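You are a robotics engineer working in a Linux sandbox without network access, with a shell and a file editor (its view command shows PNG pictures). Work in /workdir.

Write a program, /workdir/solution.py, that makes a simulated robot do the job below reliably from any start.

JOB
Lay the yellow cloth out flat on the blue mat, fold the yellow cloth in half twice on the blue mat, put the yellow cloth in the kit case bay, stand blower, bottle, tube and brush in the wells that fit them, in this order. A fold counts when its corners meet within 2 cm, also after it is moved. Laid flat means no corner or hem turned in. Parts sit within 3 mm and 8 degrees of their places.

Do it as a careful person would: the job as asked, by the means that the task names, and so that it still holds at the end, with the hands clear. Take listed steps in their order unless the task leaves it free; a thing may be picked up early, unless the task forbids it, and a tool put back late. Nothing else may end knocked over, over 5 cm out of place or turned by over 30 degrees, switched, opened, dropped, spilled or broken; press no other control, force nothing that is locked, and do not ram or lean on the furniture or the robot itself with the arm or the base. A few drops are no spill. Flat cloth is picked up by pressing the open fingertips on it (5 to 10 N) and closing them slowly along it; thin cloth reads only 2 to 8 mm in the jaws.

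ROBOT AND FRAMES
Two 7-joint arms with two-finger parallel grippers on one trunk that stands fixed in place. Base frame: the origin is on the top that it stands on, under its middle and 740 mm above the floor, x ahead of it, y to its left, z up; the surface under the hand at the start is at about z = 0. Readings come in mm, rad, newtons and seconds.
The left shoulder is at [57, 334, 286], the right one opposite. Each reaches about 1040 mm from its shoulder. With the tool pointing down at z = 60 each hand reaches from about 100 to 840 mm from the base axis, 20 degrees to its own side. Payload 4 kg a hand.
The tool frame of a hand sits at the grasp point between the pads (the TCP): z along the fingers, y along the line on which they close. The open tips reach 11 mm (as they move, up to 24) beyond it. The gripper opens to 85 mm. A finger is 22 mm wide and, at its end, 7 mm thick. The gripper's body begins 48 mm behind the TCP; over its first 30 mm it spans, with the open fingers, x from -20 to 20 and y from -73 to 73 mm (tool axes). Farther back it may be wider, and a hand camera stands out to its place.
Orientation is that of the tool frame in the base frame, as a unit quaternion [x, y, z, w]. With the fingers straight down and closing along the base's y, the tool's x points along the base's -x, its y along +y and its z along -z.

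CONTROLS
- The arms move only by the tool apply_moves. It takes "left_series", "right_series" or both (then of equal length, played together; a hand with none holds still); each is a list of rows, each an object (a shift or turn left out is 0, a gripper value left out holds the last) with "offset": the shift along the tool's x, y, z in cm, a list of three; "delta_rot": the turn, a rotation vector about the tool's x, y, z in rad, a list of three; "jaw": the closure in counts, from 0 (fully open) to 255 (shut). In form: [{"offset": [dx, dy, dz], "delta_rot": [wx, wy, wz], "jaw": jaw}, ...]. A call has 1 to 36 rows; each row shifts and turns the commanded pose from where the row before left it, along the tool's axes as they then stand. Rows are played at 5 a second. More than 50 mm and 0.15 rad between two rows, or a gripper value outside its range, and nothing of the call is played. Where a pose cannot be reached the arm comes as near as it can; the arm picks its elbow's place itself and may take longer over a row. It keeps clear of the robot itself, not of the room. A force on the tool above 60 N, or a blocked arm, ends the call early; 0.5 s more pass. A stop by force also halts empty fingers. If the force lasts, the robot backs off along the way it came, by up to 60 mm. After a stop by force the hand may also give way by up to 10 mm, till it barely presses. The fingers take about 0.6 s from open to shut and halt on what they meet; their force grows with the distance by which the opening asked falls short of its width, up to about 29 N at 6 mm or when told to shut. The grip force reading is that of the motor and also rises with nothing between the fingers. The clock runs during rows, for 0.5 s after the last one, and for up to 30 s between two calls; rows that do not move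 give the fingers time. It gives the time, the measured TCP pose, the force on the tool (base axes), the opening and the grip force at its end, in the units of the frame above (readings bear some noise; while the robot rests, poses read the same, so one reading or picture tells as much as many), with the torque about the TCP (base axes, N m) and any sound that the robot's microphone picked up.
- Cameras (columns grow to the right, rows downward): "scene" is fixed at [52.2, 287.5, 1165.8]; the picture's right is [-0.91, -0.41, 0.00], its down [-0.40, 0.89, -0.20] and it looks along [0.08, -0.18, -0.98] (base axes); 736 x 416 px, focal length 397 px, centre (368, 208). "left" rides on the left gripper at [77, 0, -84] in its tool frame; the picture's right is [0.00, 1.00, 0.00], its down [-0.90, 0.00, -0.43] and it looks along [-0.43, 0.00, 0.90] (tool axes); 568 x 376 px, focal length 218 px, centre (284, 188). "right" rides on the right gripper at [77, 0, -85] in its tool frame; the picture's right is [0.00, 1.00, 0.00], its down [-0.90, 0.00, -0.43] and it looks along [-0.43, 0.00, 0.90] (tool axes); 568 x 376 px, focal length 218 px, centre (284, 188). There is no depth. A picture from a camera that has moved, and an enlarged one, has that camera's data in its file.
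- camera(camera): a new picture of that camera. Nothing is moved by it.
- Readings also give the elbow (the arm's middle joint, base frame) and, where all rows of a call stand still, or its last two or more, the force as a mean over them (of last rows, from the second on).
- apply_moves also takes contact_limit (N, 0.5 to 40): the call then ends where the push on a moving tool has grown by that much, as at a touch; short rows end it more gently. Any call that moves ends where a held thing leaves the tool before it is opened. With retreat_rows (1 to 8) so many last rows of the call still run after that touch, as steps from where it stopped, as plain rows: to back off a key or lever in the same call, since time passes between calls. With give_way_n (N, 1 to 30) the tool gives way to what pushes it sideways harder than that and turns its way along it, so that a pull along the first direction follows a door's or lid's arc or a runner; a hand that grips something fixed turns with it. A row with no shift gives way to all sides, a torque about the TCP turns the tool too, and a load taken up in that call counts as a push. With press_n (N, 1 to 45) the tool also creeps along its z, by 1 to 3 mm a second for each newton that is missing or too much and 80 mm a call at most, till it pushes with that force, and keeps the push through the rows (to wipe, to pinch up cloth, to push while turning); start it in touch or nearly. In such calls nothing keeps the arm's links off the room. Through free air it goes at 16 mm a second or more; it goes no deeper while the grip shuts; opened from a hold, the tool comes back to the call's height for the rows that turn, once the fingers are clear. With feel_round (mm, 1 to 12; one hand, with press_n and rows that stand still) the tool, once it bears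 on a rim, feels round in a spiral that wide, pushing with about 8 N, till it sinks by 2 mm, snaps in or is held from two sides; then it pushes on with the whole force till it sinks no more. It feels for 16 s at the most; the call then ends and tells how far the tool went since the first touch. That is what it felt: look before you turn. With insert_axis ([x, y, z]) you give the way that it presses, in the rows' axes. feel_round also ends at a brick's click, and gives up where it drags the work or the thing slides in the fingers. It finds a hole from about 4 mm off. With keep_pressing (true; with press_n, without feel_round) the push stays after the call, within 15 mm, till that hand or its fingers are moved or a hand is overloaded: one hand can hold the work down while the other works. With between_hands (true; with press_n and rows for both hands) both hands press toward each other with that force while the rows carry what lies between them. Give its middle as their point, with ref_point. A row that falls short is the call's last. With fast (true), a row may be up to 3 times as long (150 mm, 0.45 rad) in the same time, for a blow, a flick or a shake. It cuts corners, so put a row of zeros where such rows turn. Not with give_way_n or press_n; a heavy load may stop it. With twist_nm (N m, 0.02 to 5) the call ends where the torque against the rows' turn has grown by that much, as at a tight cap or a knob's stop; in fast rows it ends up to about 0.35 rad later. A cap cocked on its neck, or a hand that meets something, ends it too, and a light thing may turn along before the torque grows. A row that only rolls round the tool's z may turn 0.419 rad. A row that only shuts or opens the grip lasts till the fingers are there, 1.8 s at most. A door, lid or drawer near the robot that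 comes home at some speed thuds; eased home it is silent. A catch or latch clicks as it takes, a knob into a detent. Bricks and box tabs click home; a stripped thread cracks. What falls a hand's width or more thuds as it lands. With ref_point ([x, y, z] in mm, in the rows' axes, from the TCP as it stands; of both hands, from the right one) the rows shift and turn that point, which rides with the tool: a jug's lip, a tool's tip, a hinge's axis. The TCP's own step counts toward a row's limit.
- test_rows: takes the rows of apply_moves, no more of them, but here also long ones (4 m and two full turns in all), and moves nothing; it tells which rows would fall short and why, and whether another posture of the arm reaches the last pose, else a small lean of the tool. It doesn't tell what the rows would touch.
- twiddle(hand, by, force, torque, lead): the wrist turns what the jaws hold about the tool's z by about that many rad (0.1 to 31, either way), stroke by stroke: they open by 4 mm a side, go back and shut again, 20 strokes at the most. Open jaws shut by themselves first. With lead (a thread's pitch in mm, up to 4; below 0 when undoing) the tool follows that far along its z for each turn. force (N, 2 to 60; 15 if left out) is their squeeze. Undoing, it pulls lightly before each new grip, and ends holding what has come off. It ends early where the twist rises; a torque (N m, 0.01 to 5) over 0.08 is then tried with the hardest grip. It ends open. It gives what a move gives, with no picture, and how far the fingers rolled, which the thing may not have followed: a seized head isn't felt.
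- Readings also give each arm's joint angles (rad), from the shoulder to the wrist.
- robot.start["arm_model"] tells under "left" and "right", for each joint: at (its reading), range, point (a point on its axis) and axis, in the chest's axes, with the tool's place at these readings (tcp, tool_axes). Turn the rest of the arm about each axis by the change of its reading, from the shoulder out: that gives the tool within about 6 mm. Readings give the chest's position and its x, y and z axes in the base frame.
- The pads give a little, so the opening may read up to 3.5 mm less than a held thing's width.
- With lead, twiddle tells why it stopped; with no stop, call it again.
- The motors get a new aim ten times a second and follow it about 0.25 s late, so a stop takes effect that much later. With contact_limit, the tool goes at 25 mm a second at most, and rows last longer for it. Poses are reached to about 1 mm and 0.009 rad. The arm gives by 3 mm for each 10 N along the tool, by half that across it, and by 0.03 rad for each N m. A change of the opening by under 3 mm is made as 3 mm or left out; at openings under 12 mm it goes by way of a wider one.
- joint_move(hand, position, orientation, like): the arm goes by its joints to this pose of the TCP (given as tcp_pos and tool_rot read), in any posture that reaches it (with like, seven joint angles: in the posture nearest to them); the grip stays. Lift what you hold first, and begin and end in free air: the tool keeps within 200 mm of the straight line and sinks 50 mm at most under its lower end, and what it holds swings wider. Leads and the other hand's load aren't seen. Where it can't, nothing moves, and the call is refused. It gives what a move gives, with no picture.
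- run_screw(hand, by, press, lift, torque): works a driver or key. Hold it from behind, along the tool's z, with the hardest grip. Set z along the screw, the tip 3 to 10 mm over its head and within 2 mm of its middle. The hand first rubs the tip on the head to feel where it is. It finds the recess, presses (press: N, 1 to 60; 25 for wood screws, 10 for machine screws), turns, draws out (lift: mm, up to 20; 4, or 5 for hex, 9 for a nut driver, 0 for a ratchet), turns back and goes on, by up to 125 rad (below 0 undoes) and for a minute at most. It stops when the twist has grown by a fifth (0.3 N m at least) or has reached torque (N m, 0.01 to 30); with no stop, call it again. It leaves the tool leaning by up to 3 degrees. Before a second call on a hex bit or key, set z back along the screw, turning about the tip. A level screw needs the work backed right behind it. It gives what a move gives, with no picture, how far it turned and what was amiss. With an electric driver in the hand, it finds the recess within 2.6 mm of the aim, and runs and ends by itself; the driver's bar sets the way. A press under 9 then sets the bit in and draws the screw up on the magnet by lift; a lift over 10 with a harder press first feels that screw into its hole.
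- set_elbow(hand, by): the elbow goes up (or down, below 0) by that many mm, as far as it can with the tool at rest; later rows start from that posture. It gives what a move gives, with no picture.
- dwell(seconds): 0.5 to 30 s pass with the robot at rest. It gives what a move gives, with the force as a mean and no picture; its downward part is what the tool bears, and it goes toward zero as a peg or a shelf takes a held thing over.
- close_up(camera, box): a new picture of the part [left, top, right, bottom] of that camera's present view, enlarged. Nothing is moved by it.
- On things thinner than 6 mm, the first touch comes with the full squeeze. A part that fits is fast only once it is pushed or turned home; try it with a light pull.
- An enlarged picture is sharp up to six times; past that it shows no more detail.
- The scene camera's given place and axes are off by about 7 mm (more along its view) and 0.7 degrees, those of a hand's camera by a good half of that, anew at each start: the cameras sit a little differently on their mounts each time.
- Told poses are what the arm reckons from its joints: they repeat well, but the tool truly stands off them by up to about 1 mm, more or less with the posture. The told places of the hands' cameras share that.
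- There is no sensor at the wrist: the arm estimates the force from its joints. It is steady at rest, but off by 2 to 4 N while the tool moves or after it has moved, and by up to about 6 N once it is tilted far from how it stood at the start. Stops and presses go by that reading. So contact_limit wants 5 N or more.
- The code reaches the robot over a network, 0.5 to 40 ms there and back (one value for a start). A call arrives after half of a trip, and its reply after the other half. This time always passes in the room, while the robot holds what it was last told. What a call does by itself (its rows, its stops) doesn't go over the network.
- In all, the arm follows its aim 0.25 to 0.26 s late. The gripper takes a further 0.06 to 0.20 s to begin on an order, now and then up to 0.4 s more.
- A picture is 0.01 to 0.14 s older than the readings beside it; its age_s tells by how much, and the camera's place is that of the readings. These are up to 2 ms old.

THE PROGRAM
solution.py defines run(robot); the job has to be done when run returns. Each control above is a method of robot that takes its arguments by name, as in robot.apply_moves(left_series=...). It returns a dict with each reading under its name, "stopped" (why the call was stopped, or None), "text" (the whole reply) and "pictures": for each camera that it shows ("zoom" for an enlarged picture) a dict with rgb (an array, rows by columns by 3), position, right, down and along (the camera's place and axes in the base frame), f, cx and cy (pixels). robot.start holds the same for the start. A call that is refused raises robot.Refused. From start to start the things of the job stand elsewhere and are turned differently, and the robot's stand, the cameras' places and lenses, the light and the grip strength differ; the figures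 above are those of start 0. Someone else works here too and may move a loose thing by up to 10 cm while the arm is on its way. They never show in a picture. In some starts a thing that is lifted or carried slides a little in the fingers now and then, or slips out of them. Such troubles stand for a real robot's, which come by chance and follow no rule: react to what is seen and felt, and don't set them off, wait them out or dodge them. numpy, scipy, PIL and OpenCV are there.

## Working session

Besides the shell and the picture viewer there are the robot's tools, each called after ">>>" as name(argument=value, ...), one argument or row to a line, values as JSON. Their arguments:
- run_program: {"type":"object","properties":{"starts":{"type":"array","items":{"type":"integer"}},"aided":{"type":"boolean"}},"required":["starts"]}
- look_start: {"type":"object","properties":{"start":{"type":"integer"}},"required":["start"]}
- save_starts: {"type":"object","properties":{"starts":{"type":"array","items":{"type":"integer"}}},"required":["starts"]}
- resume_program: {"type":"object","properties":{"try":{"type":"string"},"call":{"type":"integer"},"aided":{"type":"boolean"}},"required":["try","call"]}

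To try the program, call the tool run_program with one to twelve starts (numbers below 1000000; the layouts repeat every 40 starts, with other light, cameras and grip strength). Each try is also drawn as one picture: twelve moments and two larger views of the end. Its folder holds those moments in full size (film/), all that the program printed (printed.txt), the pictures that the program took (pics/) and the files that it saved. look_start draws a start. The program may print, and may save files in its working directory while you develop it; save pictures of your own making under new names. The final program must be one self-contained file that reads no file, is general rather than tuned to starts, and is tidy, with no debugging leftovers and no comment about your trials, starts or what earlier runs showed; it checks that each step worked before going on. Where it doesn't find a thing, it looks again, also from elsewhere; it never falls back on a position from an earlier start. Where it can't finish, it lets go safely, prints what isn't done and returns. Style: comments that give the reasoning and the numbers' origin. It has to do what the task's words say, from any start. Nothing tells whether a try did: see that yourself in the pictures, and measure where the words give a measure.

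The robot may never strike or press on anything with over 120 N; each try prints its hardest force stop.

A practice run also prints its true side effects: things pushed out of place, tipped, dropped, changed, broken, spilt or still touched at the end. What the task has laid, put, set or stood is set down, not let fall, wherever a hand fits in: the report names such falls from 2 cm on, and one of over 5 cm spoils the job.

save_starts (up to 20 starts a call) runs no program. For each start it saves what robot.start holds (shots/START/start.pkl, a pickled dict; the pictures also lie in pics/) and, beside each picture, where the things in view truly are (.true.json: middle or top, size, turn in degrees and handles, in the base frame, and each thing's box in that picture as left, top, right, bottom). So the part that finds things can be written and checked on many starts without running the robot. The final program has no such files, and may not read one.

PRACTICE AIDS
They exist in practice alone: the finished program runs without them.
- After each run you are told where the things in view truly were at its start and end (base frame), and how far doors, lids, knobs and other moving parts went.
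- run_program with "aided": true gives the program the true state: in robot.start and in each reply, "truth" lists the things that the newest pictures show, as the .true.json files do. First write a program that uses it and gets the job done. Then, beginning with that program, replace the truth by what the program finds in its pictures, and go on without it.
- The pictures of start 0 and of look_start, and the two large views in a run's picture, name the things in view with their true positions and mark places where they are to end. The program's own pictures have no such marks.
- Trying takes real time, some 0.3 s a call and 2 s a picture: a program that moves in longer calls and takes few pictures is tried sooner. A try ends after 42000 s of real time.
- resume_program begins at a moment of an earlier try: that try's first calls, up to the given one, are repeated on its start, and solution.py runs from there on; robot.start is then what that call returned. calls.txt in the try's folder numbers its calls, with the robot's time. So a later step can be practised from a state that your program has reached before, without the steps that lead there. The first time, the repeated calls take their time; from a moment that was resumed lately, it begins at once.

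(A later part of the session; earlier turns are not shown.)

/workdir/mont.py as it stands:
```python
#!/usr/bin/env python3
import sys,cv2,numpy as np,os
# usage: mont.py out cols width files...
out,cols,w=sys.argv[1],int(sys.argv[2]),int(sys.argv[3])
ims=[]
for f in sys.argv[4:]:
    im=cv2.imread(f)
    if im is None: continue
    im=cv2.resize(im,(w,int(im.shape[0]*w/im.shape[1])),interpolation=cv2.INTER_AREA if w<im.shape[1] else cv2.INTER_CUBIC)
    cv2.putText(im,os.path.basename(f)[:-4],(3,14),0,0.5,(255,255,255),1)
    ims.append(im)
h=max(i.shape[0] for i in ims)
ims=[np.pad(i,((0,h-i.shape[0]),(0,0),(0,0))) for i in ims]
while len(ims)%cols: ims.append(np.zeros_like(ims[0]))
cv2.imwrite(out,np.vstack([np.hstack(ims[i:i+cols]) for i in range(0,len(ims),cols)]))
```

>>> run_program(
  starts=[0,1,2,3,4,5,6,7,8,9,10,12],
  aided=true,
)

```text
start 0: the program ran to its end; ended at 1004 s after 668 calls; force stops 0; side effects: none; picture: runs/047_start0/film.png
truly, at the start (base frame, mm): yellow cloth middle [319.0, 46.0, 21.0], its own corners [[385.0, -47.0, 1.0], [312.0, 16.0, 10.0], [334.0, 154.0, 1.0], [312.0, -10.0, 38.0]], 19% lying open; blue mat top [235.0, 60.0, 0.0], turned 90.0 degrees; kit case bay top [377.0, 360.0, 4.0], turned 90.0 degrees; air blower middle [400.0, -134.0, 58.0], turned 28.0 degrees; lens fluid bottle middle [97.0, -131.0, 40.0], turned -44.0 degrees; swab tube middle [237.0, -161.0, 40.0], turned 1.0 degrees; lens brush middle [224.0, -102.0, 37.0], turned 115.0 degrees; kit case middle [345.0, 360.0, 14.0], turned 90.0 degrees
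truly, at the end (base frame, mm): yellow cloth middle [277.0, 80.0, 6.0], its own corners [[319.0, -121.0, 5.0], [427.0, 84.0, 10.0], [221.0, 244.0, 13.0], [299.0, 184.0, 10.0]], 48% lying open; blue mat top [235.0, 60.0, 0.0], turned 90.0 degrees; kit case bay top [377.0, 360.0, 4.0], turned 90.0 degrees; air blower middle [233.0, 281.0, 62.0], turned -3.0 degrees; lens brush middle [335.0, -325.0, 37.0], turned 115.0 degrees
truly, parts that move: brown shipping box lid flap turns from 90 (shut) to 0 (open) degrees: 0 at the start, 0 to 0 on the way, 0 at the end; brown shipping box lid turns from 90 (shut) to 0 (open) degrees: 0 at the start, 0 to 0 on the way, 0 at the end; brown shipping box right lid wing turns from 90 (shut) to 0 (open) degrees: 0 at the start, 0 to 0 on the way, 0 at the end; brown shipping box left lid wing turns from 90 (shut) to 0 (open) degrees: 0 at the start, 0 to 0 on the way, 0 at the end; brown shipping box left back ear turns from 90 (shut) to 0 (open) degrees: 0 at the start, 0 to 0 on the way, 0 at the end; brown shipping box back wall turns from 90 (shut) to 0 (open) degrees: -0 at the start, -0 to -0 on the way, -0 at the end
Trouble("the tube couldn't be stood in its well") 1003s stages 001230000000 troubles 7

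start 1: the program ran to its end; ended at 766 s after 532 calls; force stops 0; side effects: none; picture: runs/047_start1/film.png
truly, at the start (base frame, mm): yellow cloth middle [298.0, 83.0, 17.0], its own corners [[328.0, -38.0, 1.0], [286.0, 32.0, 3.0], [342.0, 224.0, 1.0], [261.0, 42.0, 1.0]], 24% lying open; blue mat top [235.0, 60.0, 0.0], turned 90.0 degrees; kit case bay top [377.0, 360.0, 4.0], turned 90.0 degrees; air blower middle [396.0, -29.0, 58.0], turned 94.0 degrees; lens fluid bottle middle [80.0, -216.0, 40.0], turned -86.0 degrees; swab tube middle [363.0, -270.0, 40.0], turned -148.0 degrees; lens brush middle [250.0, -196.0, 37.0], turned 102.0 degrees; kit case middle [345.0, 360.0, 14.0], turned 90.0 degrees
truly, at the end (base frame, mm): yellow cloth middle [297.0, 217.0, 17.0], its own corners [[367.0, 188.0, 9.0], [288.0, 151.0, 9.0], [156.0, 249.0, 1.0], [454.0, 228.0, 1.0]], 32% lying open; blue mat top [235.0, 60.0, 0.0], turned 90.0 degrees; kit case bay top [380.0, 355.0, 4.0], turned 89.0 degrees; air blower middle [234.0, 276.0, 62.0], turned 92.0 degrees; lens fluid bottle middle [235.0, 342.0, 44.0], turned -120.0 degrees; swab tube middle [363.0, -270.0, 40.0], turned -148.0 degrees; lens brush middle [337.0, -324.0, 37.0], turned 72.0 degrees
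truly, parts that move: brown shipping box lid flap turns from 90 (shut) to 0 (open) degrees: 0 at the start, 0 to 0 on the way, 0 at the end; brown shipping box lid turns from 90 (shut) to 0 (open) degrees: 0 at the start, 0 to 0 on the way, 0 at the end; brown shipping box right lid wing turns from 90 (shut) to 0 (open) degrees: 0 at the start, 0 to 0 on the way, 0 at the end; brown shipping box left lid wing turns from 90 (shut) to 0 (open) degrees: 0 at the start, 0 to 0 on the way, 0 at the end; brown shipping box right back ear turns from 90 (shut) to 0 (open) degrees: 0 at the start, 0 to 0 on the way, 0 at the end
Trouble("the bottle couldn't be stood in its well") 766s stages 000000000000 troubles 7

start 2: the program ran to its end; ended at 1074 s after 645 calls; force stops 0; side effects: none; picture: runs/047_start2/film.png
truly, at the start (base frame, mm): yellow cloth middle [273.0, 1.0, 21.0], its own corners [[309.0, -126.0, 13.0], [248.0, -37.0, 10.0], [297.0, 45.0, 7.0], [269.0, -45.0, 60.0]], 20% lying open; blue mat top [185.0, 10.0, 0.0], turned 90.0 degrees; kit case bay top [327.0, 310.0, 4.0], turned 90.0 degrees; air blower middle [396.0, -251.0, 58.0], turned -44.0 degrees; lens fluid bottle middle [412.0, -384.0, 40.0], turned 19.0 degrees; swab tube middle [46.0, -131.0, 40.0], turned -120.0 degrees; lens brush middle [201.0, -206.0, 37.0], turned 86.0 degrees; kit case middle [295.0, 310.0, 14.0], turned 90.0 degrees
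truly, at the end (base frame, mm): yellow cloth middle [249.0, 139.0, 16.0], its own corners [[311.0, 197.0, 31.0], [360.0, 45.0, 10.0], [70.0, 61.0, 9.0], [312.0, 185.0, 1.0]], 47% lying open; blue mat top [185.0, 10.0, 0.0], turned 90.0 degrees; kit case bay top [327.0, 316.0, 4.0], turned 90.0 degrees; air blower middle [184.0, 236.0, 62.0], turned -14.0 degrees; lens fluid bottle middle [184.0, 302.0, 44.0], turned 19.0 degrees; swab tube middle [184.0, 355.0, 44.0], turned 1.0 degrees; lens brush middle [256.0, -327.0, 37.0], turned 176.0 degrees; kit case middle [295.0, 316.0, 14.0], turned 90.0 degrees
truly, parts that move: brown shipping box lid flap turns from 90 (shut) to 0 (open) degrees: 0 at the start, 0 to 0 on the way, 0 at the end; brown shipping box lid turns from 90 (shut) to 0 (open) degrees: 0 at the start, 0 to 0 on the way, 0 at the end; brown shipping box right lid wing turns from 90 (shut) to 0 (open) degrees: 0 at the start, 0 to 0 on the way, 0 at the end; brown shipping box left lid wing turns from 90 (shut) to 0 (open) degrees: 0 at the start, 0 to 0 on the way, 0 at the end; brown shipping box right back ear turns from 90 (shut) to 0 (open) degrees: 0 at the start, 0 to 0 on the way, 0 at the end; brown shipping box back wall turns from 90 (shut) to 0 (open) degrees: -0 at the start, -0 to -0 on the way, -0 at the end
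Trouble("the tube wasn't found") 1073s stages 000120000000 troubles 5

start 3: the program ran to its end; ended at 932 s after 571 calls; force stops 0; side effects: none; picture: runs/047_start3/film.png
truly, at the start (base frame, mm): yellow cloth middle [255.0, 40.0, 21.0], its own corners [[256.0, -81.0, 4.0], [222.0, 6.0, 10.0], [290.0, 100.0, 4.0], [206.0, 3.0, 49.0]], 18% lying open; blue mat top [235.0, 60.0, 0.0], turned 90.0 degrees; kit case bay top [377.0, 360.0, 4.0], turned 90.0 degrees; air blower middle [189.0, -106.0, 58.0], turned 153.0 degrees; lens fluid bottle middle [280.0, -133.0, 40.0], turned 126.0 degrees; swab tube middle [252.0, -305.0, 40.0], turned 128.0 degrees; lens brush middle [285.0, -212.0, 37.0], turned 59.0 degrees; kit case middle [345.0, 360.0, 14.0], turned 90.0 degrees
truly, at the end (base frame, mm): yellow cloth middle [247.0, 214.0, 20.0], its own corners [[387.0, 245.0, 19.0], [373.0, 231.0, 12.0], [191.0, 240.0, 11.0], [207.0, 246.0, 3.0]], 20% lying open; blue mat top [235.0, 60.0, 0.0], turned 90.0 degrees; kit case bay top [378.0, 361.0, 4.0], turned 90.0 degrees; air blower middle [234.0, 282.0, 62.0], turned 137.0 degrees; lens fluid bottle middle [234.0, 347.0, 44.0], turned 124.0 degrees; swab tube middle [233.0, 402.0, 44.0], turned 7.0 degrees; lens brush middle [432.0, -277.0, 37.0], turned 59.0 degrees; kit case middle [346.0, 361.0, 14.0], turned 90.0 degrees; brown shipping box lid flap middle [315.0, 643.0, 2.0], turned to 0.0 degrees (shut 90.0, open 0.0)
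truly, parts that move: brown shipping box lid flap turns from 90 (shut) to 0 (open) degrees: 0 at the start, 0 to 0 on the way, 0 at the end; brown shipping box lid turns from 90 (shut) to 0 (open) degrees: 0 at the start, 0 to 0 on the way, 0 at the end; brown shipping box right lid wing turns from 90 (shut) to 0 (open) degrees: 0 at the start, 0 to 0 on the way, 0 at the end; brown shipping box left lid wing turns from 90 (shut) to 0 (open) degrees: 0 at the start, 0 to 0 on the way, 0 at the end; brown shipping box left back ear turns from 90 (shut) to 0 (open) degrees: 0 at the start, 0 to 0 on the way, 0 at the end; brown shipping box back wall turns from 90 (shut) to 0 (open) degrees: -0 at the start, -0 to -0 on the way, -0 at the end; brown shipping box right back ear turns from 90 (shut) to 0 (open) degrees: 0 at the start, 0 to 0 on the way, 0 at the end
Trouble("the tube wasn't found") 931s stages 001000001230 troubles 3

start 4: the program ran to its end; ended at 1064 s after 708 calls; force stops 0; side effects: none; picture: runs/047_start4/film.png
truly, at the start (base frame, mm): yellow cloth middle [285.0, 27.0, 18.0], its own corners [[267.0, -112.0, 1.0], [261.0, 0.0, 1.0], [373.0, 108.0, 1.0], [237.0, 2.0, 38.0]], 22% lying open; blue mat top [235.0, 60.0, 0.0], turned 90.0 degrees; kit case bay top [377.0, 360.0, 4.0], turned 90.0 degrees; air blower middle [192.0, -271.0, 58.0], turned -70.0 degrees; lens fluid bottle middle [250.0, -170.0, 40.0], turned -110.0 degrees; swab tube middle [285.0, -221.0, 40.0], turned -170.0 degrees; lens brush middle [298.0, -118.0, 37.0], turned 76.0 degrees; kit case middle [345.0, 360.0, 14.0], turned 90.0 degrees
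truly, at the end (base frame, mm): yellow cloth middle [279.0, -12.0, 3.0], its own corners [[380.0, -175.0, 4.0], [446.0, 94.0, 1.0], [197.0, 171.0, 1.0], [94.0, -111.0, 5.0]], 88% lying open; blue mat top [235.0, 60.0, 0.0], turned 90.0 degrees; kit case bay top [378.0, 360.0, 4.0], turned 90.0 degrees; air blower middle [234.0, 281.0, 62.0], turned -69.0 degrees; lens fluid bottle middle [234.0, 347.0, 44.0], turned -141.0 degrees; swab tube middle [234.0, 400.0, 44.0], turned -174.0 degrees; lens brush middle [234.0, 447.0, 41.0], turned 63.0 degrees; kit case middle [346.0, 361.0, 14.0], turned 90.0 degrees; brown shipping box lid flap middle [315.0, 643.0, 2.0], turned to 0.0 degrees (shut 90.0, open 0.0); brown shipping box right lid wing middle [209.0, 741.0, 2.0], turned to 0.0 degrees (shut 90.0, open 0.0); brown shipping box lid middle [315.0, 744.0, 2.0], turned to 0.0 degrees (shut 90.0, open 0.0); brown shipping box left lid wing middle [421.0, 741.0, 2.0], turned to 0.0 degrees (shut 90.0, open 0.0); brown shipping box right back ear middle [199.0, 851.0, 2.0], turned to 0.0 degrees (shut 90.0, open 0.0); brown shipping box back wall middle [315.0, 850.0, 2.0], turned to -0.0 degrees (shut 90.0, open 0.0); leaflet middle [41.0, 940.0, 133.0], turned 90.0 degrees
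truly, parts that move: brown shipping box lid flap turns from 90 (shut) to 0 (open) degrees: 0 at the start, 0 to 0 on the way, 0 at the end; brown shipping box lid turns from 90 (shut) to 0 (open) degrees: 0 at the start, 0 to 0 on the way, 0 at the end; brown shipping box right lid wing turns from 90 (shut) to 0 (open) degrees: 0 at the start, 0 to 0 on the way, 0 at the end; brown shipping box left lid wing turns from 90 (shut) to 0 (open) degrees: 0 at the start, 0 to 0 on the way, 0 at the end; brown shipping box back wall turns from 90 (shut) to 0 (open) degrees: -0 at the start, -0 to -0 on the way, -0 at the end; brown shipping box left back ear turns from 90 (shut) to 0 (open) degrees: 0 at the start, 0 to 0 on the way, 0 at the end; brown shipping box right back ear turns from 90 (shut) to 0 (open) degrees: 0 at the start, 0 to 0 on the way, 0 at the end
ok 1064s stages 000001230000 troubles 7

start 5: the program ran to its end; ended at 1051 s after 658 calls; force stops 0; side effects: none; picture: runs/047_start5/film.png
truly, at the start (base frame, mm): yellow cloth middle [264.0, -15.0, 20.0], its own corners [[259.0, -145.0, 1.0], [236.0, -44.0, 10.0], [298.0, 28.0, 5.0], [286.0, -54.0, 50.0]], 18% lying open; blue mat top [185.0, 10.0, 0.0], turned 90.0 degrees; kit case bay top [327.0, 310.0, 4.0], turned 90.0 degrees; air blower middle [339.0, -102.0, 58.0], turned 26.0 degrees; lens fluid bottle middle [426.0, -239.0, 40.0], turned 144.0 degrees; swab tube middle [268.0, -306.0, 40.0], turned -110.0 degrees; lens brush middle [169.0, -170.0, 37.0], turned 63.0 degrees; kit case middle [295.0, 310.0, 14.0], turned 90.0 degrees
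truly, at the end (base frame, mm): yellow cloth middle [309.0, 8.0, 2.0], its own corners [[170.0, 177.0, 1.0], [473.0, 145.0, 1.0], [458.0, -157.0, 4.0], [161.0, -117.0, 1.0]], 94% lying open; blue mat top [185.0, 10.0, 0.0], turned 90.0 degrees; kit case bay top [328.0, 305.0, 4.0], turned 89.0 degrees; air blower middle [183.0, 226.0, 62.0], turned 70.0 degrees; lens fluid bottle middle [185.0, 293.0, 44.0], turned 178.0 degrees; swab tube middle [186.0, 347.0, 44.0], turned -112.0 degrees; lens brush middle [185.0, 392.0, 41.0], turned -5.0 degrees
truly, parts that move: brown shipping box lid flap turns from 90 (shut) to 0 (open) degrees: 0 at the start, 0 to 0 on the way, 0 at the end; brown shipping box lid turns from 90 (shut) to 0 (open) degrees: 0 at the start, 0 to 0 on the way, 0 at the end; brown shipping box right lid wing turns from 90 (shut) to 0 (open) degrees: 0 at the start, 0 to 0 on the way, 0 at the end; brown shipping box left lid wing turns from 90 (shut) to 0 (open) degrees: 0 at the start, 0 to 0 on the way, 0 at the end; brown shipping box back wall turns from 90 (shut) to 0 (open) degrees: -0 at the start, -0 to -0 on the way, -0 at the end; brown shipping box right back ear turns from 90 (shut) to 0 (open) degrees: 0 at the start, 0 to 0 on the way, 0 at the end; brown shipping box left back ear turns from 90 (shut) to 0 (open) degrees: 0 at the start, 0 to 0 on the way, 0 at the end
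Trouble("the brush couldn't be stood in its well") 1051s stages 000123000000 troubles 8

start 6: the program ran to its end; ended at 969 s after 592 calls; force stops 0; side effects: none; picture: runs/047_start6/film.png
truly, at the start (base frame, mm): yellow cloth middle [315.0, 42.0, 19.0], its own corners [[336.0, -80.0, 13.0], [301.0, 7.0, 1.0], [380.0, 123.0, 1.0], [253.0, 9.0, 11.0]], 22% lying open; blue mat top [235.0, 60.0, 0.0], turned 90.0 degrees; kit case bay top [377.0, 360.0, 4.0], turned 90.0 degrees; air blower middle [221.0, -201.0, 58.0], turned -140.0 degrees; lens fluid bottle middle [385.0, -224.0, 40.0], turned -7.0 degrees; swab tube middle [321.0, -176.0, 40.0], turned 85.0 degrees; lens brush middle [290.0, -248.0, 37.0], turned 128.0 degrees; kit case middle [345.0, 360.0, 14.0], turned 90.0 degrees
truly, at the end (base frame, mm): yellow cloth middle [302.0, 213.0, 17.0], its own corners [[215.0, 169.0, 1.0], [463.0, 169.0, 1.0], [218.0, 245.0, 1.0], [225.0, 166.0, 1.0]], 24% lying open; blue mat top [235.0, 60.0, 0.0], turned 90.0 degrees; kit case bay top [378.0, 360.0, 4.0], turned 90.0 degrees; air blower middle [234.0, 281.0, 62.0], turned -81.0 degrees; lens fluid bottle middle [234.0, 346.0, 44.0], turned 8.0 degrees; swab tube middle [233.0, 401.0, 44.0], turned 93.0 degrees; lens brush middle [234.0, 447.0, 41.0], turned 114.0 degrees; kit case middle [346.0, 360.0, 14.0], turned 90.0 degrees; brown shipping box lid flap middle [315.0, 643.0, 2.0], turned to 0.0 degrees (shut 90.0, open 0.0); brown shipping box lid middle [315.0, 744.0, 2.0], turned to 0.0 degrees (shut 90.0, open 0.0); brown shipping box left lid wing middle [421.0, 741.0, 2.0], turned to 0.0 degrees (shut 90.0, open 0.0); brown shipping box right back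 ear middle [199.0, 851.0, 2.0], turned to 0.0 degrees (shut 90.0, open 0.0); brown shipping box back wall middle [315.0, 850.0, 2.0], turned to -0.0 degrees (shut 90.0, open 0.0); leaflet middle [41.0, 940.0, 133.0], turned 90.0 degrees
truly, parts that move: brown shipping box lid flap turns from 90 (shut) to 0 (open) degrees: 0 at the start, 0 to 0 on the way, 0 at the end; brown shipping box lid turns from 90 (shut) to 0 (open) degrees: 0 at the start, 0 to 0 on the way, 0 at the end; brown shipping box right lid wing turns from 90 (shut) to 0 (open) degrees: 0 at the start, 0 to 0 on the way, 0 at the end; brown shipping box left lid wing turns from 90 (shut) to 0 (open) degrees: 0 at the start, 0 to 0 on the way, 0 at the end; brown shipping box right back ear turns from 90 (shut) to 0 (open) degrees: 0 at the start, 0 to 0 on the way, 0 at the end; brown shipping box back wall turns from 90 (shut) to 0 (open) degrees: -0 at the start, -0 to -0 on the way, -0 at the end
ok 969s stages 000000000000 troubles 2

start 7: the program ran to its end; ended at 999 s after 689 calls; force stops 0; side effects: none; picture: runs/047_start7/film.png
truly, at the start (base frame, mm): yellow cloth middle [151.0, 13.0, 16.0], its own corners [[188.0, -117.0, 23.0], [144.0, -30.0, 5.0], [210.0, 137.0, 2.0], [99.0, -32.0, 5.0]], 27% lying open; blue mat top [185.0, 10.0, 0.0], turned 90.0 degrees; kit case bay top [327.0, 310.0, 4.0], turned 90.0 degrees; air blower middle [186.0, -356.0, 58.0], turned 137.0 degrees; lens fluid bottle middle [274.0, -254.0, 40.0], turned -109.0 degrees; swab tube middle [152.0, -164.0, 40.0], turned 114.0 degrees; lens brush middle [120.0, -238.0, 37.0], turned 111.0 degrees; kit case middle [295.0, 310.0, 14.0], turned 90.0 degrees
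truly, at the end (base frame, mm): yellow cloth middle [251.0, 172.0, 22.0], its own corners [[201.0, 204.0, 58.0], [280.0, 178.0, 31.0], [395.0, 174.0, 2.0], [159.0, 175.0, 18.0]], 19% lying open; blue mat top [185.0, 10.0, 0.0], turned 90.0 degrees; kit case bay top [327.0, 311.0, 4.0], turned 90.0 degrees; air blower middle [184.0, 231.0, 62.0], turned 136.0 degrees; lens fluid bottle middle [184.0, 297.0, 44.0], turned -123.0 degrees; swab tube middle [184.0, 351.0, 44.0], turned -37.0 degrees; lens brush middle [383.0, -329.0, 37.0], turned 110.0 degrees; kit case middle [295.0, 311.0, 14.0], turned 90.0 degrees
truly, parts that move: brown shipping box lid flap turns from 90 (shut) to 0 (open) degrees: 0 at the start, 0 to 0 on the way, 0 at the end; brown shipping box lid turns from 90 (shut) to 0 (open) degrees: 0 at the start, 0 to 0 on the way, 0 at the end; brown shipping box right lid wing turns from 90 (shut) to 0 (open) degrees: 0 at the start, 0 to 0 on the way, 0 at the end; brown shipping box left lid wing turns from 90 (shut) to 0 (open) degrees: 0 at the start, 0 to 0 on the way, 0 at the end; brown shipping box back wall turns from 90 (shut) to 0 (open) degrees: -0 at the start, -0 to -0 on the way, -0 at the end; brown shipping box right back ear turns from 90 (shut) to 0 (open) degrees: 0 at the start, 0 to 0 on the way, 0 at the end; brown shipping box left back ear turns from 90 (shut) to 0 (open) degrees: 0 at the start, 0 to 0 on the way, 0 at the end
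Trouble("the tube couldn't be stood in its well") 999s stages 000000000000 troubles 7

start 8: the program ran to its end; ended at 775 s after 549 calls; force stops 0; side effects: none; picture: runs/047_start8/film.png
truly, at the start (base frame, mm): yellow cloth middle [318.0, -51.0, 19.0], its own corners [[386.0, -146.0, 16.0], [318.0, -59.0, 1.0], [273.0, 98.0, 1.0], [288.0, -78.0, 9.0]], 21% lying open; blue mat top [235.0, -40.0, 0.0], turned 90.0 degrees; kit case bay top [377.0, 260.0, 4.0], turned 90.0 degrees; air blower middle [402.0, -325.0, 58.0], turned -111.0 degrees; lens fluid bottle middle [351.0, -184.0, 40.0], turned -45.0 degrees; swab tube middle [226.0, -263.0, 40.0], turned 89.0 degrees; lens brush middle [249.0, -305.0, 37.0], turned 94.0 degrees; kit case middle [345.0, 260.0, 14.0], turned 90.0 degrees
truly, at the end (base frame, mm): yellow cloth middle [270.0, 51.0, 6.0], its own corners [[292.0, -49.0, 2.0], [464.0, 86.0, 16.0], [285.0, -111.0, 11.0], [90.0, 90.0, 3.0]], 49% lying open; blue mat top [235.0, -40.0, 0.0], turned 90.0 degrees; kit case bay top [380.0, 255.0, 4.0], turned 90.0 degrees; air blower middle [237.0, 175.0, 62.0], turned -51.0 degrees; swab tube middle [238.0, -377.0, 40.0], turned 179.0 degrees; lens brush middle [304.0, -376.0, 37.0], turned 94.0 degrees
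truly, parts that move: brown shipping box lid flap turns from 90 (shut) to 0 (open) degrees: 0 at the start, 0 to 0 on the way, 0 at the end; brown shipping box lid turns from 90 (shut) to 0 (open) degrees: 0 at the start, 0 to 0 on the way, 0 at the end; brown shipping box right lid wing turns from 90 (shut) to 0 (open) degrees: 0 at the start, 0 to 0 on the way, 0 at the end; brown shipping box left lid wing turns from 90 (shut) to 0 (open) degrees: 0 at the start, 0 to 0 on the way, 0 at the end
Trouble("the bottle couldn't be stood in its well") 774s stages 000000000000 troubles 12

start 9: the program ran to its end; ended at 823 s after 553 calls; force stops 0; side effects: none; picture: runs/047_start9/film.png
truly, at the start (base frame, mm): yellow cloth middle [304.0, 16.0, 18.0], its own corners [[306.0, -109.0, 1.0], [266.0, -16.0, 11.0], [333.0, 63.0, 2.0], [362.0, 23.0, 50.0]], 22% lying open; blue mat top [235.0, 60.0, 0.0], turned 90.0 degrees; kit case bay top [377.0, 360.0, 4.0], turned 90.0 degrees; air blower middle [147.0, -138.0, 58.0], turned 155.0 degrees; lens fluid bottle middle [365.0, -323.0, 40.0], turned 116.0 degrees; swab tube middle [263.0, -244.0, 40.0], turned -110.0 degrees; lens brush middle [350.0, -198.0, 37.0], turned 56.0 degrees; kit case middle [345.0, 360.0, 14.0], turned 90.0 degrees
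truly, at the end (base frame, mm): yellow cloth middle [363.0, 18.0, 2.0], its own corners [[516.0, -139.0, 1.0], [495.0, 148.0, 10.0], [211.0, 172.0, 1.0], [234.0, -98.0, 7.0]], 94% lying open; blue mat top [235.0, 60.0, 0.0], turned 90.0 degrees; kit case bay top [380.0, 356.0, 4.0], turned 90.0 degrees; air blower middle [237.0, 277.0, 62.0], turned -146.0 degrees; lens fluid bottle middle [235.0, 342.0, 44.0], turned 115.0 degrees; swab tube middle [288.0, -277.0, 40.0], turned -110.0 degrees; lens brush middle [351.0, -261.0, 37.0], turned 86.0 degrees; kit case middle [348.0, 356.0, 14.0], turned 90.0 degrees; brown shipping box lid flap middle [315.0, 643.0, 2.0], turned to 0.0 degrees (shut 90.0, open 0.0)
truly, parts that move: brown shipping box lid flap turns from 90 (shut) to 0 (open) degrees: 0 at the start, 0 to 0 on the way, 0 at the end; brown shipping box lid turns from 90 (shut) to 0 (open) degrees: 0 at the start, 0 to 0 on the way, 0 at the end; brown shipping box right lid wing turns from 90 (shut) to 0 (open) degrees: 0 at the start, 0 to 0 on the way, 0 at the end; brown shipping box left lid wing turns from 90 (shut) to 0 (open) degrees: 0 at the start, 0 to 0 on the way, 0 at the end; brown shipping box right back ear turns from 90 (shut) to 0 (open) degrees: 0 at the start, 0 to 0 on the way, 0 at the end
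Trouble("the tube wasn't found") 822s stages 000000000000 troubles 5

start 10: the program ran to its end; ended at 1258 s after 795 calls; force stops 0; side effects: none; picture: runs/047_start10/film.png
truly, at the start (base frame, mm): yellow cloth middle [242.0, 54.0, 19.0], its own corners [[236.0, -81.0, 1.0], [215.0, 17.0, 10.0], [236.0, 93.0, 6.0], [209.0, 32.0, 49.0]], 19% lying open; blue mat top [235.0, 60.0, 0.0], turned 90.0 degrees; kit case bay top [377.0, 360.0, 4.0], turned 90.0 degrees; air blower middle [162.0, -264.0, 58.0], turned -33.0 degrees; lens fluid bottle middle [440.0, -172.0, 40.0], turned 172.0 degrees; swab tube middle [395.0, -12.0, 40.0], turned -86.0 degrees; lens brush middle [320.0, -190.0, 37.0], turned 83.0 degrees; kit case middle [345.0, 360.0, 14.0], turned 90.0 degrees
truly, at the end (base frame, mm): yellow cloth middle [322.0, 385.0, 16.0], its own corners [[329.0, 272.0, 15.0], [340.0, 259.0, 33.0], [392.0, 399.0, 5.0], [322.0, 444.0, 47.0]], 33% lying open; blue mat top [235.0, 60.0, 0.0], turned 90.0 degrees; kit case bay top [377.0, 360.0, 4.0], turned 90.0 degrees; air blower middle [233.0, 280.0, 62.0], turned -39.0 degrees; lens fluid bottle middle [234.0, 347.0, 44.0], turned 176.0 degrees; swab tube middle [234.0, 400.0, 44.0], turned -131.0 degrees; lens brush middle [233.0, 447.0, 41.0], turned 70.0 degrees; kit case middle [345.0, 360.0, 14.0], turned 90.0 degrees; brown shipping box lid flap middle [315.0, 643.0, 2.0], turned to 0.0 degrees (shut 90.0, open 0.0); brown shipping box right lid wing middle [209.0, 741.0, 2.0], turned to 0.0 degrees (shut 90.0, open 0.0); brown shipping box lid middle [315.0, 744.0, 2.0], turned to 0.0 degrees (shut 90.0, open 0.0); brown shipping box left lid wing middle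 [421.0, 741.0, 2.0], turned to 0.0 degrees (shut 90.0, open 0.0); brown shipping box right back ear middle [199.0, 851.0, 2.0], turned to 0.0 degrees (shut 90.0, open 0.0); brown shipping box back wall middle [315.0, 850.0, 2.0], turned to -0.0 degrees (shut 90.0, open 0.0); leaflet middle [41.0, 940.0, 133.0], turned 90.0 degrees
truly, parts that move: brown shipping box lid flap turns from 90 (shut) to 0 (open) degrees: 0 at the start, 0 to 0 on the way, 0 at the end; brown shipping box lid turns from 90 (shut) to 0 (open) degrees: 0 at the start, 0 to 0 on the way, 0 at the end; brown shipping box right lid wing turns from 90 (shut) to 0 (open) degrees: 0 at the start, 0 to 0 on the way, 0 at the end; brown shipping box left lid wing turns from 90 (shut) to 0 (open) degrees: 0 at the start, 0 to 0 on the way, 0 at the end; brown shipping box right back ear turns from 90 (shut) to 0 (open) degrees: 0 at the start, 0 to 0 on the way, 0 at the end; brown shipping box back wall turns from 90 (shut) to 0 (open) degrees: -0 at the start, -0 to -0 on the way, -0 at the end
ok 1258s stages 000000000000 troubles 7

start 12: the program ran to its end; ended at 906 s after 574 calls; force stops 0; side effects: none; picture: runs/047_start12/film.png
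truly, at the start (base frame, mm): yellow cloth middle [307.0, -77.0, 16.0], its own corners [[299.0, -204.0, 12.0], [291.0, -107.0, 5.0], [370.0, 62.0, 1.0], [335.0, -115.0, 37.0]], 24% lying open; blue mat top [235.0, -40.0, 0.0], turned 90.0 degrees; kit case bay top [377.0, 260.0, 4.0], turned 90.0 degrees; air blower middle [448.0, -372.0, 58.0], turned 38.0 degrees; lens fluid bottle middle [440.0, -241.0, 40.0], turned -161.0 degrees; swab tube middle [317.0, -394.0, 40.0], turned 141.0 degrees; lens brush middle [173.0, -206.0, 37.0], turned 128.0 degrees; kit case middle [345.0, 260.0, 14.0], turned 90.0 degrees
truly, at the end (base frame, mm): yellow cloth middle [289.0, 120.0, 17.0], its own corners [[234.0, 74.0, 23.0], [457.0, 140.0, 1.0], [165.0, 146.0, 1.0], [228.0, 122.0, 43.0]], 30% lying open; blue mat top [235.0, -40.0, 0.0], turned 90.0 degrees; kit case bay top [376.0, 259.0, 4.0], turned 90.0 degrees; air blower middle [239.0, 188.0, 77.0], turned 38.0 degrees; lens fluid bottle middle [368.0, -361.0, 40.0], turned 169.0 degrees; swab tube middle [317.0, -394.0, 40.0], turned 141.0 degrees; lens brush middle [241.0, -378.0, 37.0], turned -143.0 degrees; kit case middle [344.0, 259.0, 14.0], turned 90.0 degrees; brown shipping box lid flap middle [315.0, 543.0, 2.0], turned to 0.0 degrees (shut 90.0, open 0.0)
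truly, parts that move: brown shipping box lid flap turns from 90 (shut) to 0 (open) degrees: 0 at the start, 0 to 0 on the way, 0 at the end; brown shipping box lid turns from 90 (shut) to 0 (open) degrees: 0 at the start, 0 to 0 on the way, 0 at the end; brown shipping box right lid wing turns from 90 (shut) to 0 (open) degrees: 0 at the start, 0 to 0 on the way, 0 at the end; brown shipping box left lid wing turns from 90 (shut) to 0 (open) degrees: 0 at the start, 0 to 0 on the way, 0 at the end; brown shipping box back wall turns from 90 (shut) to 0 (open) degrees: -0 at the start, -0 to -0 on the way, -0 at the end; brown shipping box right side turns from 90 (shut) to 0 (open) degrees: 0 at the start, 0 to 0 on the way, 0 at the end; brown shipping box right back ear turns from 90 (shut) to 0 (open) degrees: 0 at the start, 0 to 0 on the way, 0 at the end
Trouble("the tube wasn't found") 905s stages 000000120000 troubles 5
```

```bash
cd /workdir; for s in 0 3 4 5 2 12; do echo "== $s $(head -1 runs/047_start$s/log.txt | grep -o '{.*}' | tr -d "'")"; awk '/STAGE 1/{f=1} f&&/STAGE 0/{print; f=0} f' runs/047_start$s/log.txt | grep -E "STAGE|scoop|swept|stowed|PRINT|hanging|OFF|!|fold 2|stow " | grep -v "STAGE 1" | sed 's/ top [0-9]* open [0-9.]*//; s/^#[0-9]* //; s/\[[0-9-]*,[0-9-]*,7[0-9]\].*//' | cut -c1-110 | grep -v "fold 2 True" | head -12; done
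```

```text
== 0 {IRON: 0, STOW: open, ROUNDS: 12}
262s hanging [2.0, 2.0] MISS1 20
277s STAGE 2 [[195,-69,2],[512,-72,2],[520,-70,3],[213,-72,7]] MISS1 19
296s scoop [4.0, 2.4]
296s scooped [[233,-63,7],[507,-77,2],[516,-75,4],[234,-60,27]] MISS1 20
306s swept [[519,-65,17],[507,-79,1],[516,-75,1],[518,-65,1]] MISS1 16 MISS2 24 
325s STAGE 3 [[519,-65,17],[507,-79,1],[516,-75,1],[518,-65,1]] MISS1 16 MISS2 24
325s stow open True
344s scoop [10.8, 4.0]
344s scooped [[474,-68,44],[475,-70,14],[477,-67,6],[476,-57,10]] MISS1 30 MISS2 38
349s hanging [10.8, 4.0] MISS1 30 MISS2 38
355s stowed [[436,292,33],[421,287,11],[432,291,5],[430,300,7]] MISS1 27 MISS2 28 
367s STAGE 0 [[436,292,33],[421,287,11],[432,291,5],[430,300,7]] MISS1 27 MISS2 28
== 3 {IRON: 1, STOW: press, ROUNDS: 12}
262s hanging [2.0, 1.6] MISS1 28
276s STAGE 0 [[527,-52,5],[507,-42,1],[204,-70,2],[219,-70,2]] MISS1 23
575s hanging [2.0, 2.0] MISS1 19
590s STAGE 2 [[518,-69,5],[506,-69,1],[205,-72,1],[218,-58,1]] MISS1 19
608s scoop [3.2, 3.2]
608s scooped [[515,-70,5],[504,-69,1],[240,-60,8],[240,-57,6]] MISS1 12
621s swept [[522,-71,1],[522,-69,1],[516,-67,18],[508,-68,18]] MISS1 8 MISS2 22 
638s STAGE 3 [[522,-71,1],[522,-69,1],[516,-67,18],[508,-68,18]] MISS1 8 MISS2 22
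638s stow press True
657s scoop [4.4, 3.6]
657s scooped [[478,-64,5],[478,-59,9],[477,-68,43],[476,-67,39]] MISS1 6 MISS2 38
662s hanging [4.4, 3.6] MISS1 6 MISS2 37
== 4 {IRON: 0, STOW: open, ROUNDS: 12}
396s hanging [2.1, 2.1] MISS1 26
410s STAGE 2 [[517,-71,7],[206,-67,13],[195,-68,3],[508,-70,7]] MISS1 15
429s scoop [3.2, 4.8]
429s scooped [[514,-73,8],[231,-54,25],[230,-62,8],[506,-72,7]] MISS1 19
439s swept [[514,-78,1],[521,-66,6],[517,-71,17],[507,-76,1]] MISS1 13 MISS2 20 
457s STAGE 3 [[514,-78,1],[521,-66,6],[517,-71,17],[507,-76,1]] MISS1 13 MISS2 20
457s stow open True
476s scoop [4.8, 4.8]
476s scooped [[475,-65,10],[476,-56,34],[472,-65,42],[476,-61,7]] MISS1 13 MISS2 35
481s hanging [4.8, 3.2] MISS1 13 MISS2 36
487s stowed [[430,289,5],[450,297,15],[448,296,26],[420,295,5]] MISS1 12 MISS2 35 
500s STAGE 0 [[430,289,5],[450,297,15],[448,296,26],[420,295,5]] MISS1 12 MISS2 35
== 5 {IRON: 0, STOW: press, ROUNDS: 12}
363s hanging [2.0, 1.7] MISS1 23
385s STAGE 2 [[466,-74,1],[160,-68,4],[147,-67,1],[461,-73,2]] MISS1 13
403s scoop [2.0, 2.0]
403s scooped [[461,-79,1],[185,-51,32],[184,-54,8],[457,-77,2]] MISS1 24
413s swept [[468,-81,1],[476,-66,4],[479,-67,13],[459,-78,1]] MISS1 10 MISS2 26 
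424s STAGE 3 [[468,-81,1],[476,-66,4],[479,-67,13],[459,-78,1]] MISS1 10 MISS2 26
424s stow press True
447s scoop [6.7, 3.5]
447s scooped [[427,-72,10],[427,-58,7],[450,-61,32],[428,-72,6]] MISS1 34 MISS2 36
453s hanging [6.7, 3.5] MISS1 31 MISS2 36
459s stowed [[376,239,10],[378,253,7],[401,253,19],[384,245,5]] MISS1 23 MISS2 30 
478s STAGE 0 [[376,239,10],[378,253,7],[401,253,19],[384,245,5]] MISS1 23 MISS2 30
== 2 {IRON: 1, STOW: press, ROUNDS: 12}
302s hanging [1.9, 1.9] MISS1 31
324s STAGE 2 [[462,-77,2],[157,-59,6],[158,-86,1],[469,-70,1]] MISS1 27
342s scoop [1.9, 1.9]
342s scooped [[460,-79,2],[180,-47,33],[190,-74,7],[468,-71,1]] MISS1 39
354s swept [[465,-83,2],[481,-48,9],[465,-72,18],[473,-77,1]] MISS1 30 MISS2 39 
368s STAGE 0 [[465,-83,2],[481,-48,9],[465,-72,18],[473,-77,1]] MISS1 30 MISS2 39
== 12 {IRON: 1, STOW: crease, ROUNDS: 12}
529s hanging [2.0, 2.0] MISS1 17
543s STAGE 2 [[201,-71,3],[201,-71,2],[513,-70,1],[508,-72,1]] MISS1 5
561s scoop [8.4, 8.0]
561s scooped [[233,-61,10],[231,-64,4],[512,-73,1],[507,-74,1]] MISS1 7
573s swept [[513,-73,10],[399,6,7],[515,-79,1],[513,-81,1]]  [545,60,69] [56.4, 56.4]
588s STAGE 0 [[513,-73,10],[399,6,7],[515,-79,1],[513,-81,1]] 
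```

```bash
cd /workdir
for s in 1 6 7; do echo "== $s"; grep -E "STAGE|spread|corner|snatch|level|PRINT|tips|pinch" runs/047_start$s/log.txt | awk '/STAGE/{match($0,/open [0-9.]*/); printf "\n%s %s |", $2, substr($0,RSTART+5,4); next} /PRINT/{printf " T:%s", substr($0,index($0,"again:")+7,22); next} /spread/{printf " sp%s/%s>%s",$4,$6,$8; next} /pinch/{printf " p%s%s",$4,$5; next} /corner/{printf " corner"; next} /snatch/{printf " sn%s",$4; next} /level/{printf " lay"; next}' | head -13 | cut -c1-120; echo; done
```

```text
== 1

103s 0.24 | corner p[2.0] sn294 sn300 lay
217s 0.56 | sp131/-68>0 p[2.0,2.0]
257s 0.58 | sp240/86>180 p[2.0,2.0]
298s 0.92 | sp310/3>0 p[1.5,1.5]
327s 0.94 | sp275/-177>180 p[1.5,2.0]
356s 0.96 | corner p[2.0] sn282 lay
449s 0.66 | sp282/173>180 sp180/-104>180 p[1.5,2.0]
491s 0.68 | sp310/96>180 p[2.0,2.4]
535s 0.69 | sp284/-13>0 p[2.0,2.4]
563s 0.93 | sp291/-5>0 p[2.0,2.0]
592s 0.95 | sp303/5>0 p[2.4,2.0]
623s 0.96 | sp306/2>0 p[2.0,2.0] T:44s PRINT CLOTH FAILED T:the bottle doesn't sta T:no way was found to mo T:no way was

== 6

102s 0.22 | corner p[0.0] corner p[2.0] sn286 sn288 lay
224s 0.4  | sp244/170>180 p[2.8,1.6] corner p[1.6] sn298 lay
337s 0.42 | corner p[2.0] sn283 lay
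438s 0.52 | sp276/175>180 p[3.2,2.4] sp194/-2>0 p[0.0,2.4] sp193/-2>0 T:the cloth is no longer
483s 0.52 | sp186/-8>0 p[2.0,2.8] corner p[0.0] corner p[1.6] sn284 lay
608s 0.57 | sp300/-11>0 p[2.4,2.0]
636s 0.93 | sp309/178>180 p[2.0,1.6]
672s 0.96 | sp311/-1>0 p[2.0,1.6]
700s 0.97 | sp309/2>0 p[2.4,2.0]
729s 0.96 | sp301/-3>0 p[2.0,2.0]
758s 0.96 | sp302/178>180 p[2.4,1.6]
788s 0.95 | sp307/1>0 p[2.0,2.0] T:13s PRINT CLOTH FAILED

== 7

104s 0.27 | corner p[2.0] sn311 lay
208s 0.38 | corner p[1.6] sn306 lay
289s 0.69 | sp242/-23>0 p[1.6,2.0]
326s 0.89 | sp306/88>180 p[2.0,6.8] sp302/-86>180 p[1.6,1.6]
386s 0.82 | sp308/-9>0 p[2.0,2.0]
416s 0.91 | sp305/-1>0 p[2.0,2.0]
444s 0.91 | sp306/-176>180 p[2.0,1.6]
478s 0.88 | sp310/87>180 p[2.0,0.0] sp311/-5>0 p[2.0,2.0]
532s 0.94 | sp301/92>180 p[2.0,1.6]
574s 0.98 | sp299/86>180 p[1.6,2.0]
613s 0.95 | corner p[1.6] sn268 lay
721s 0.72 | sp307/170>180 p[2.0,2.0] T:46s PRINT CLOTH FAILED T:the tube doesn't stand T:the tube is no longer  T:the tu
```

```bash
cd /workdir; python3 mont.py pics/a.png 6 190 runs/047_start6/o0[1-9].png runs/047_start6/o1[0-2].png runs/047_start1/o0[1-9].png runs/047_start1/o1[0-2].png
```

```text
(no output)
```

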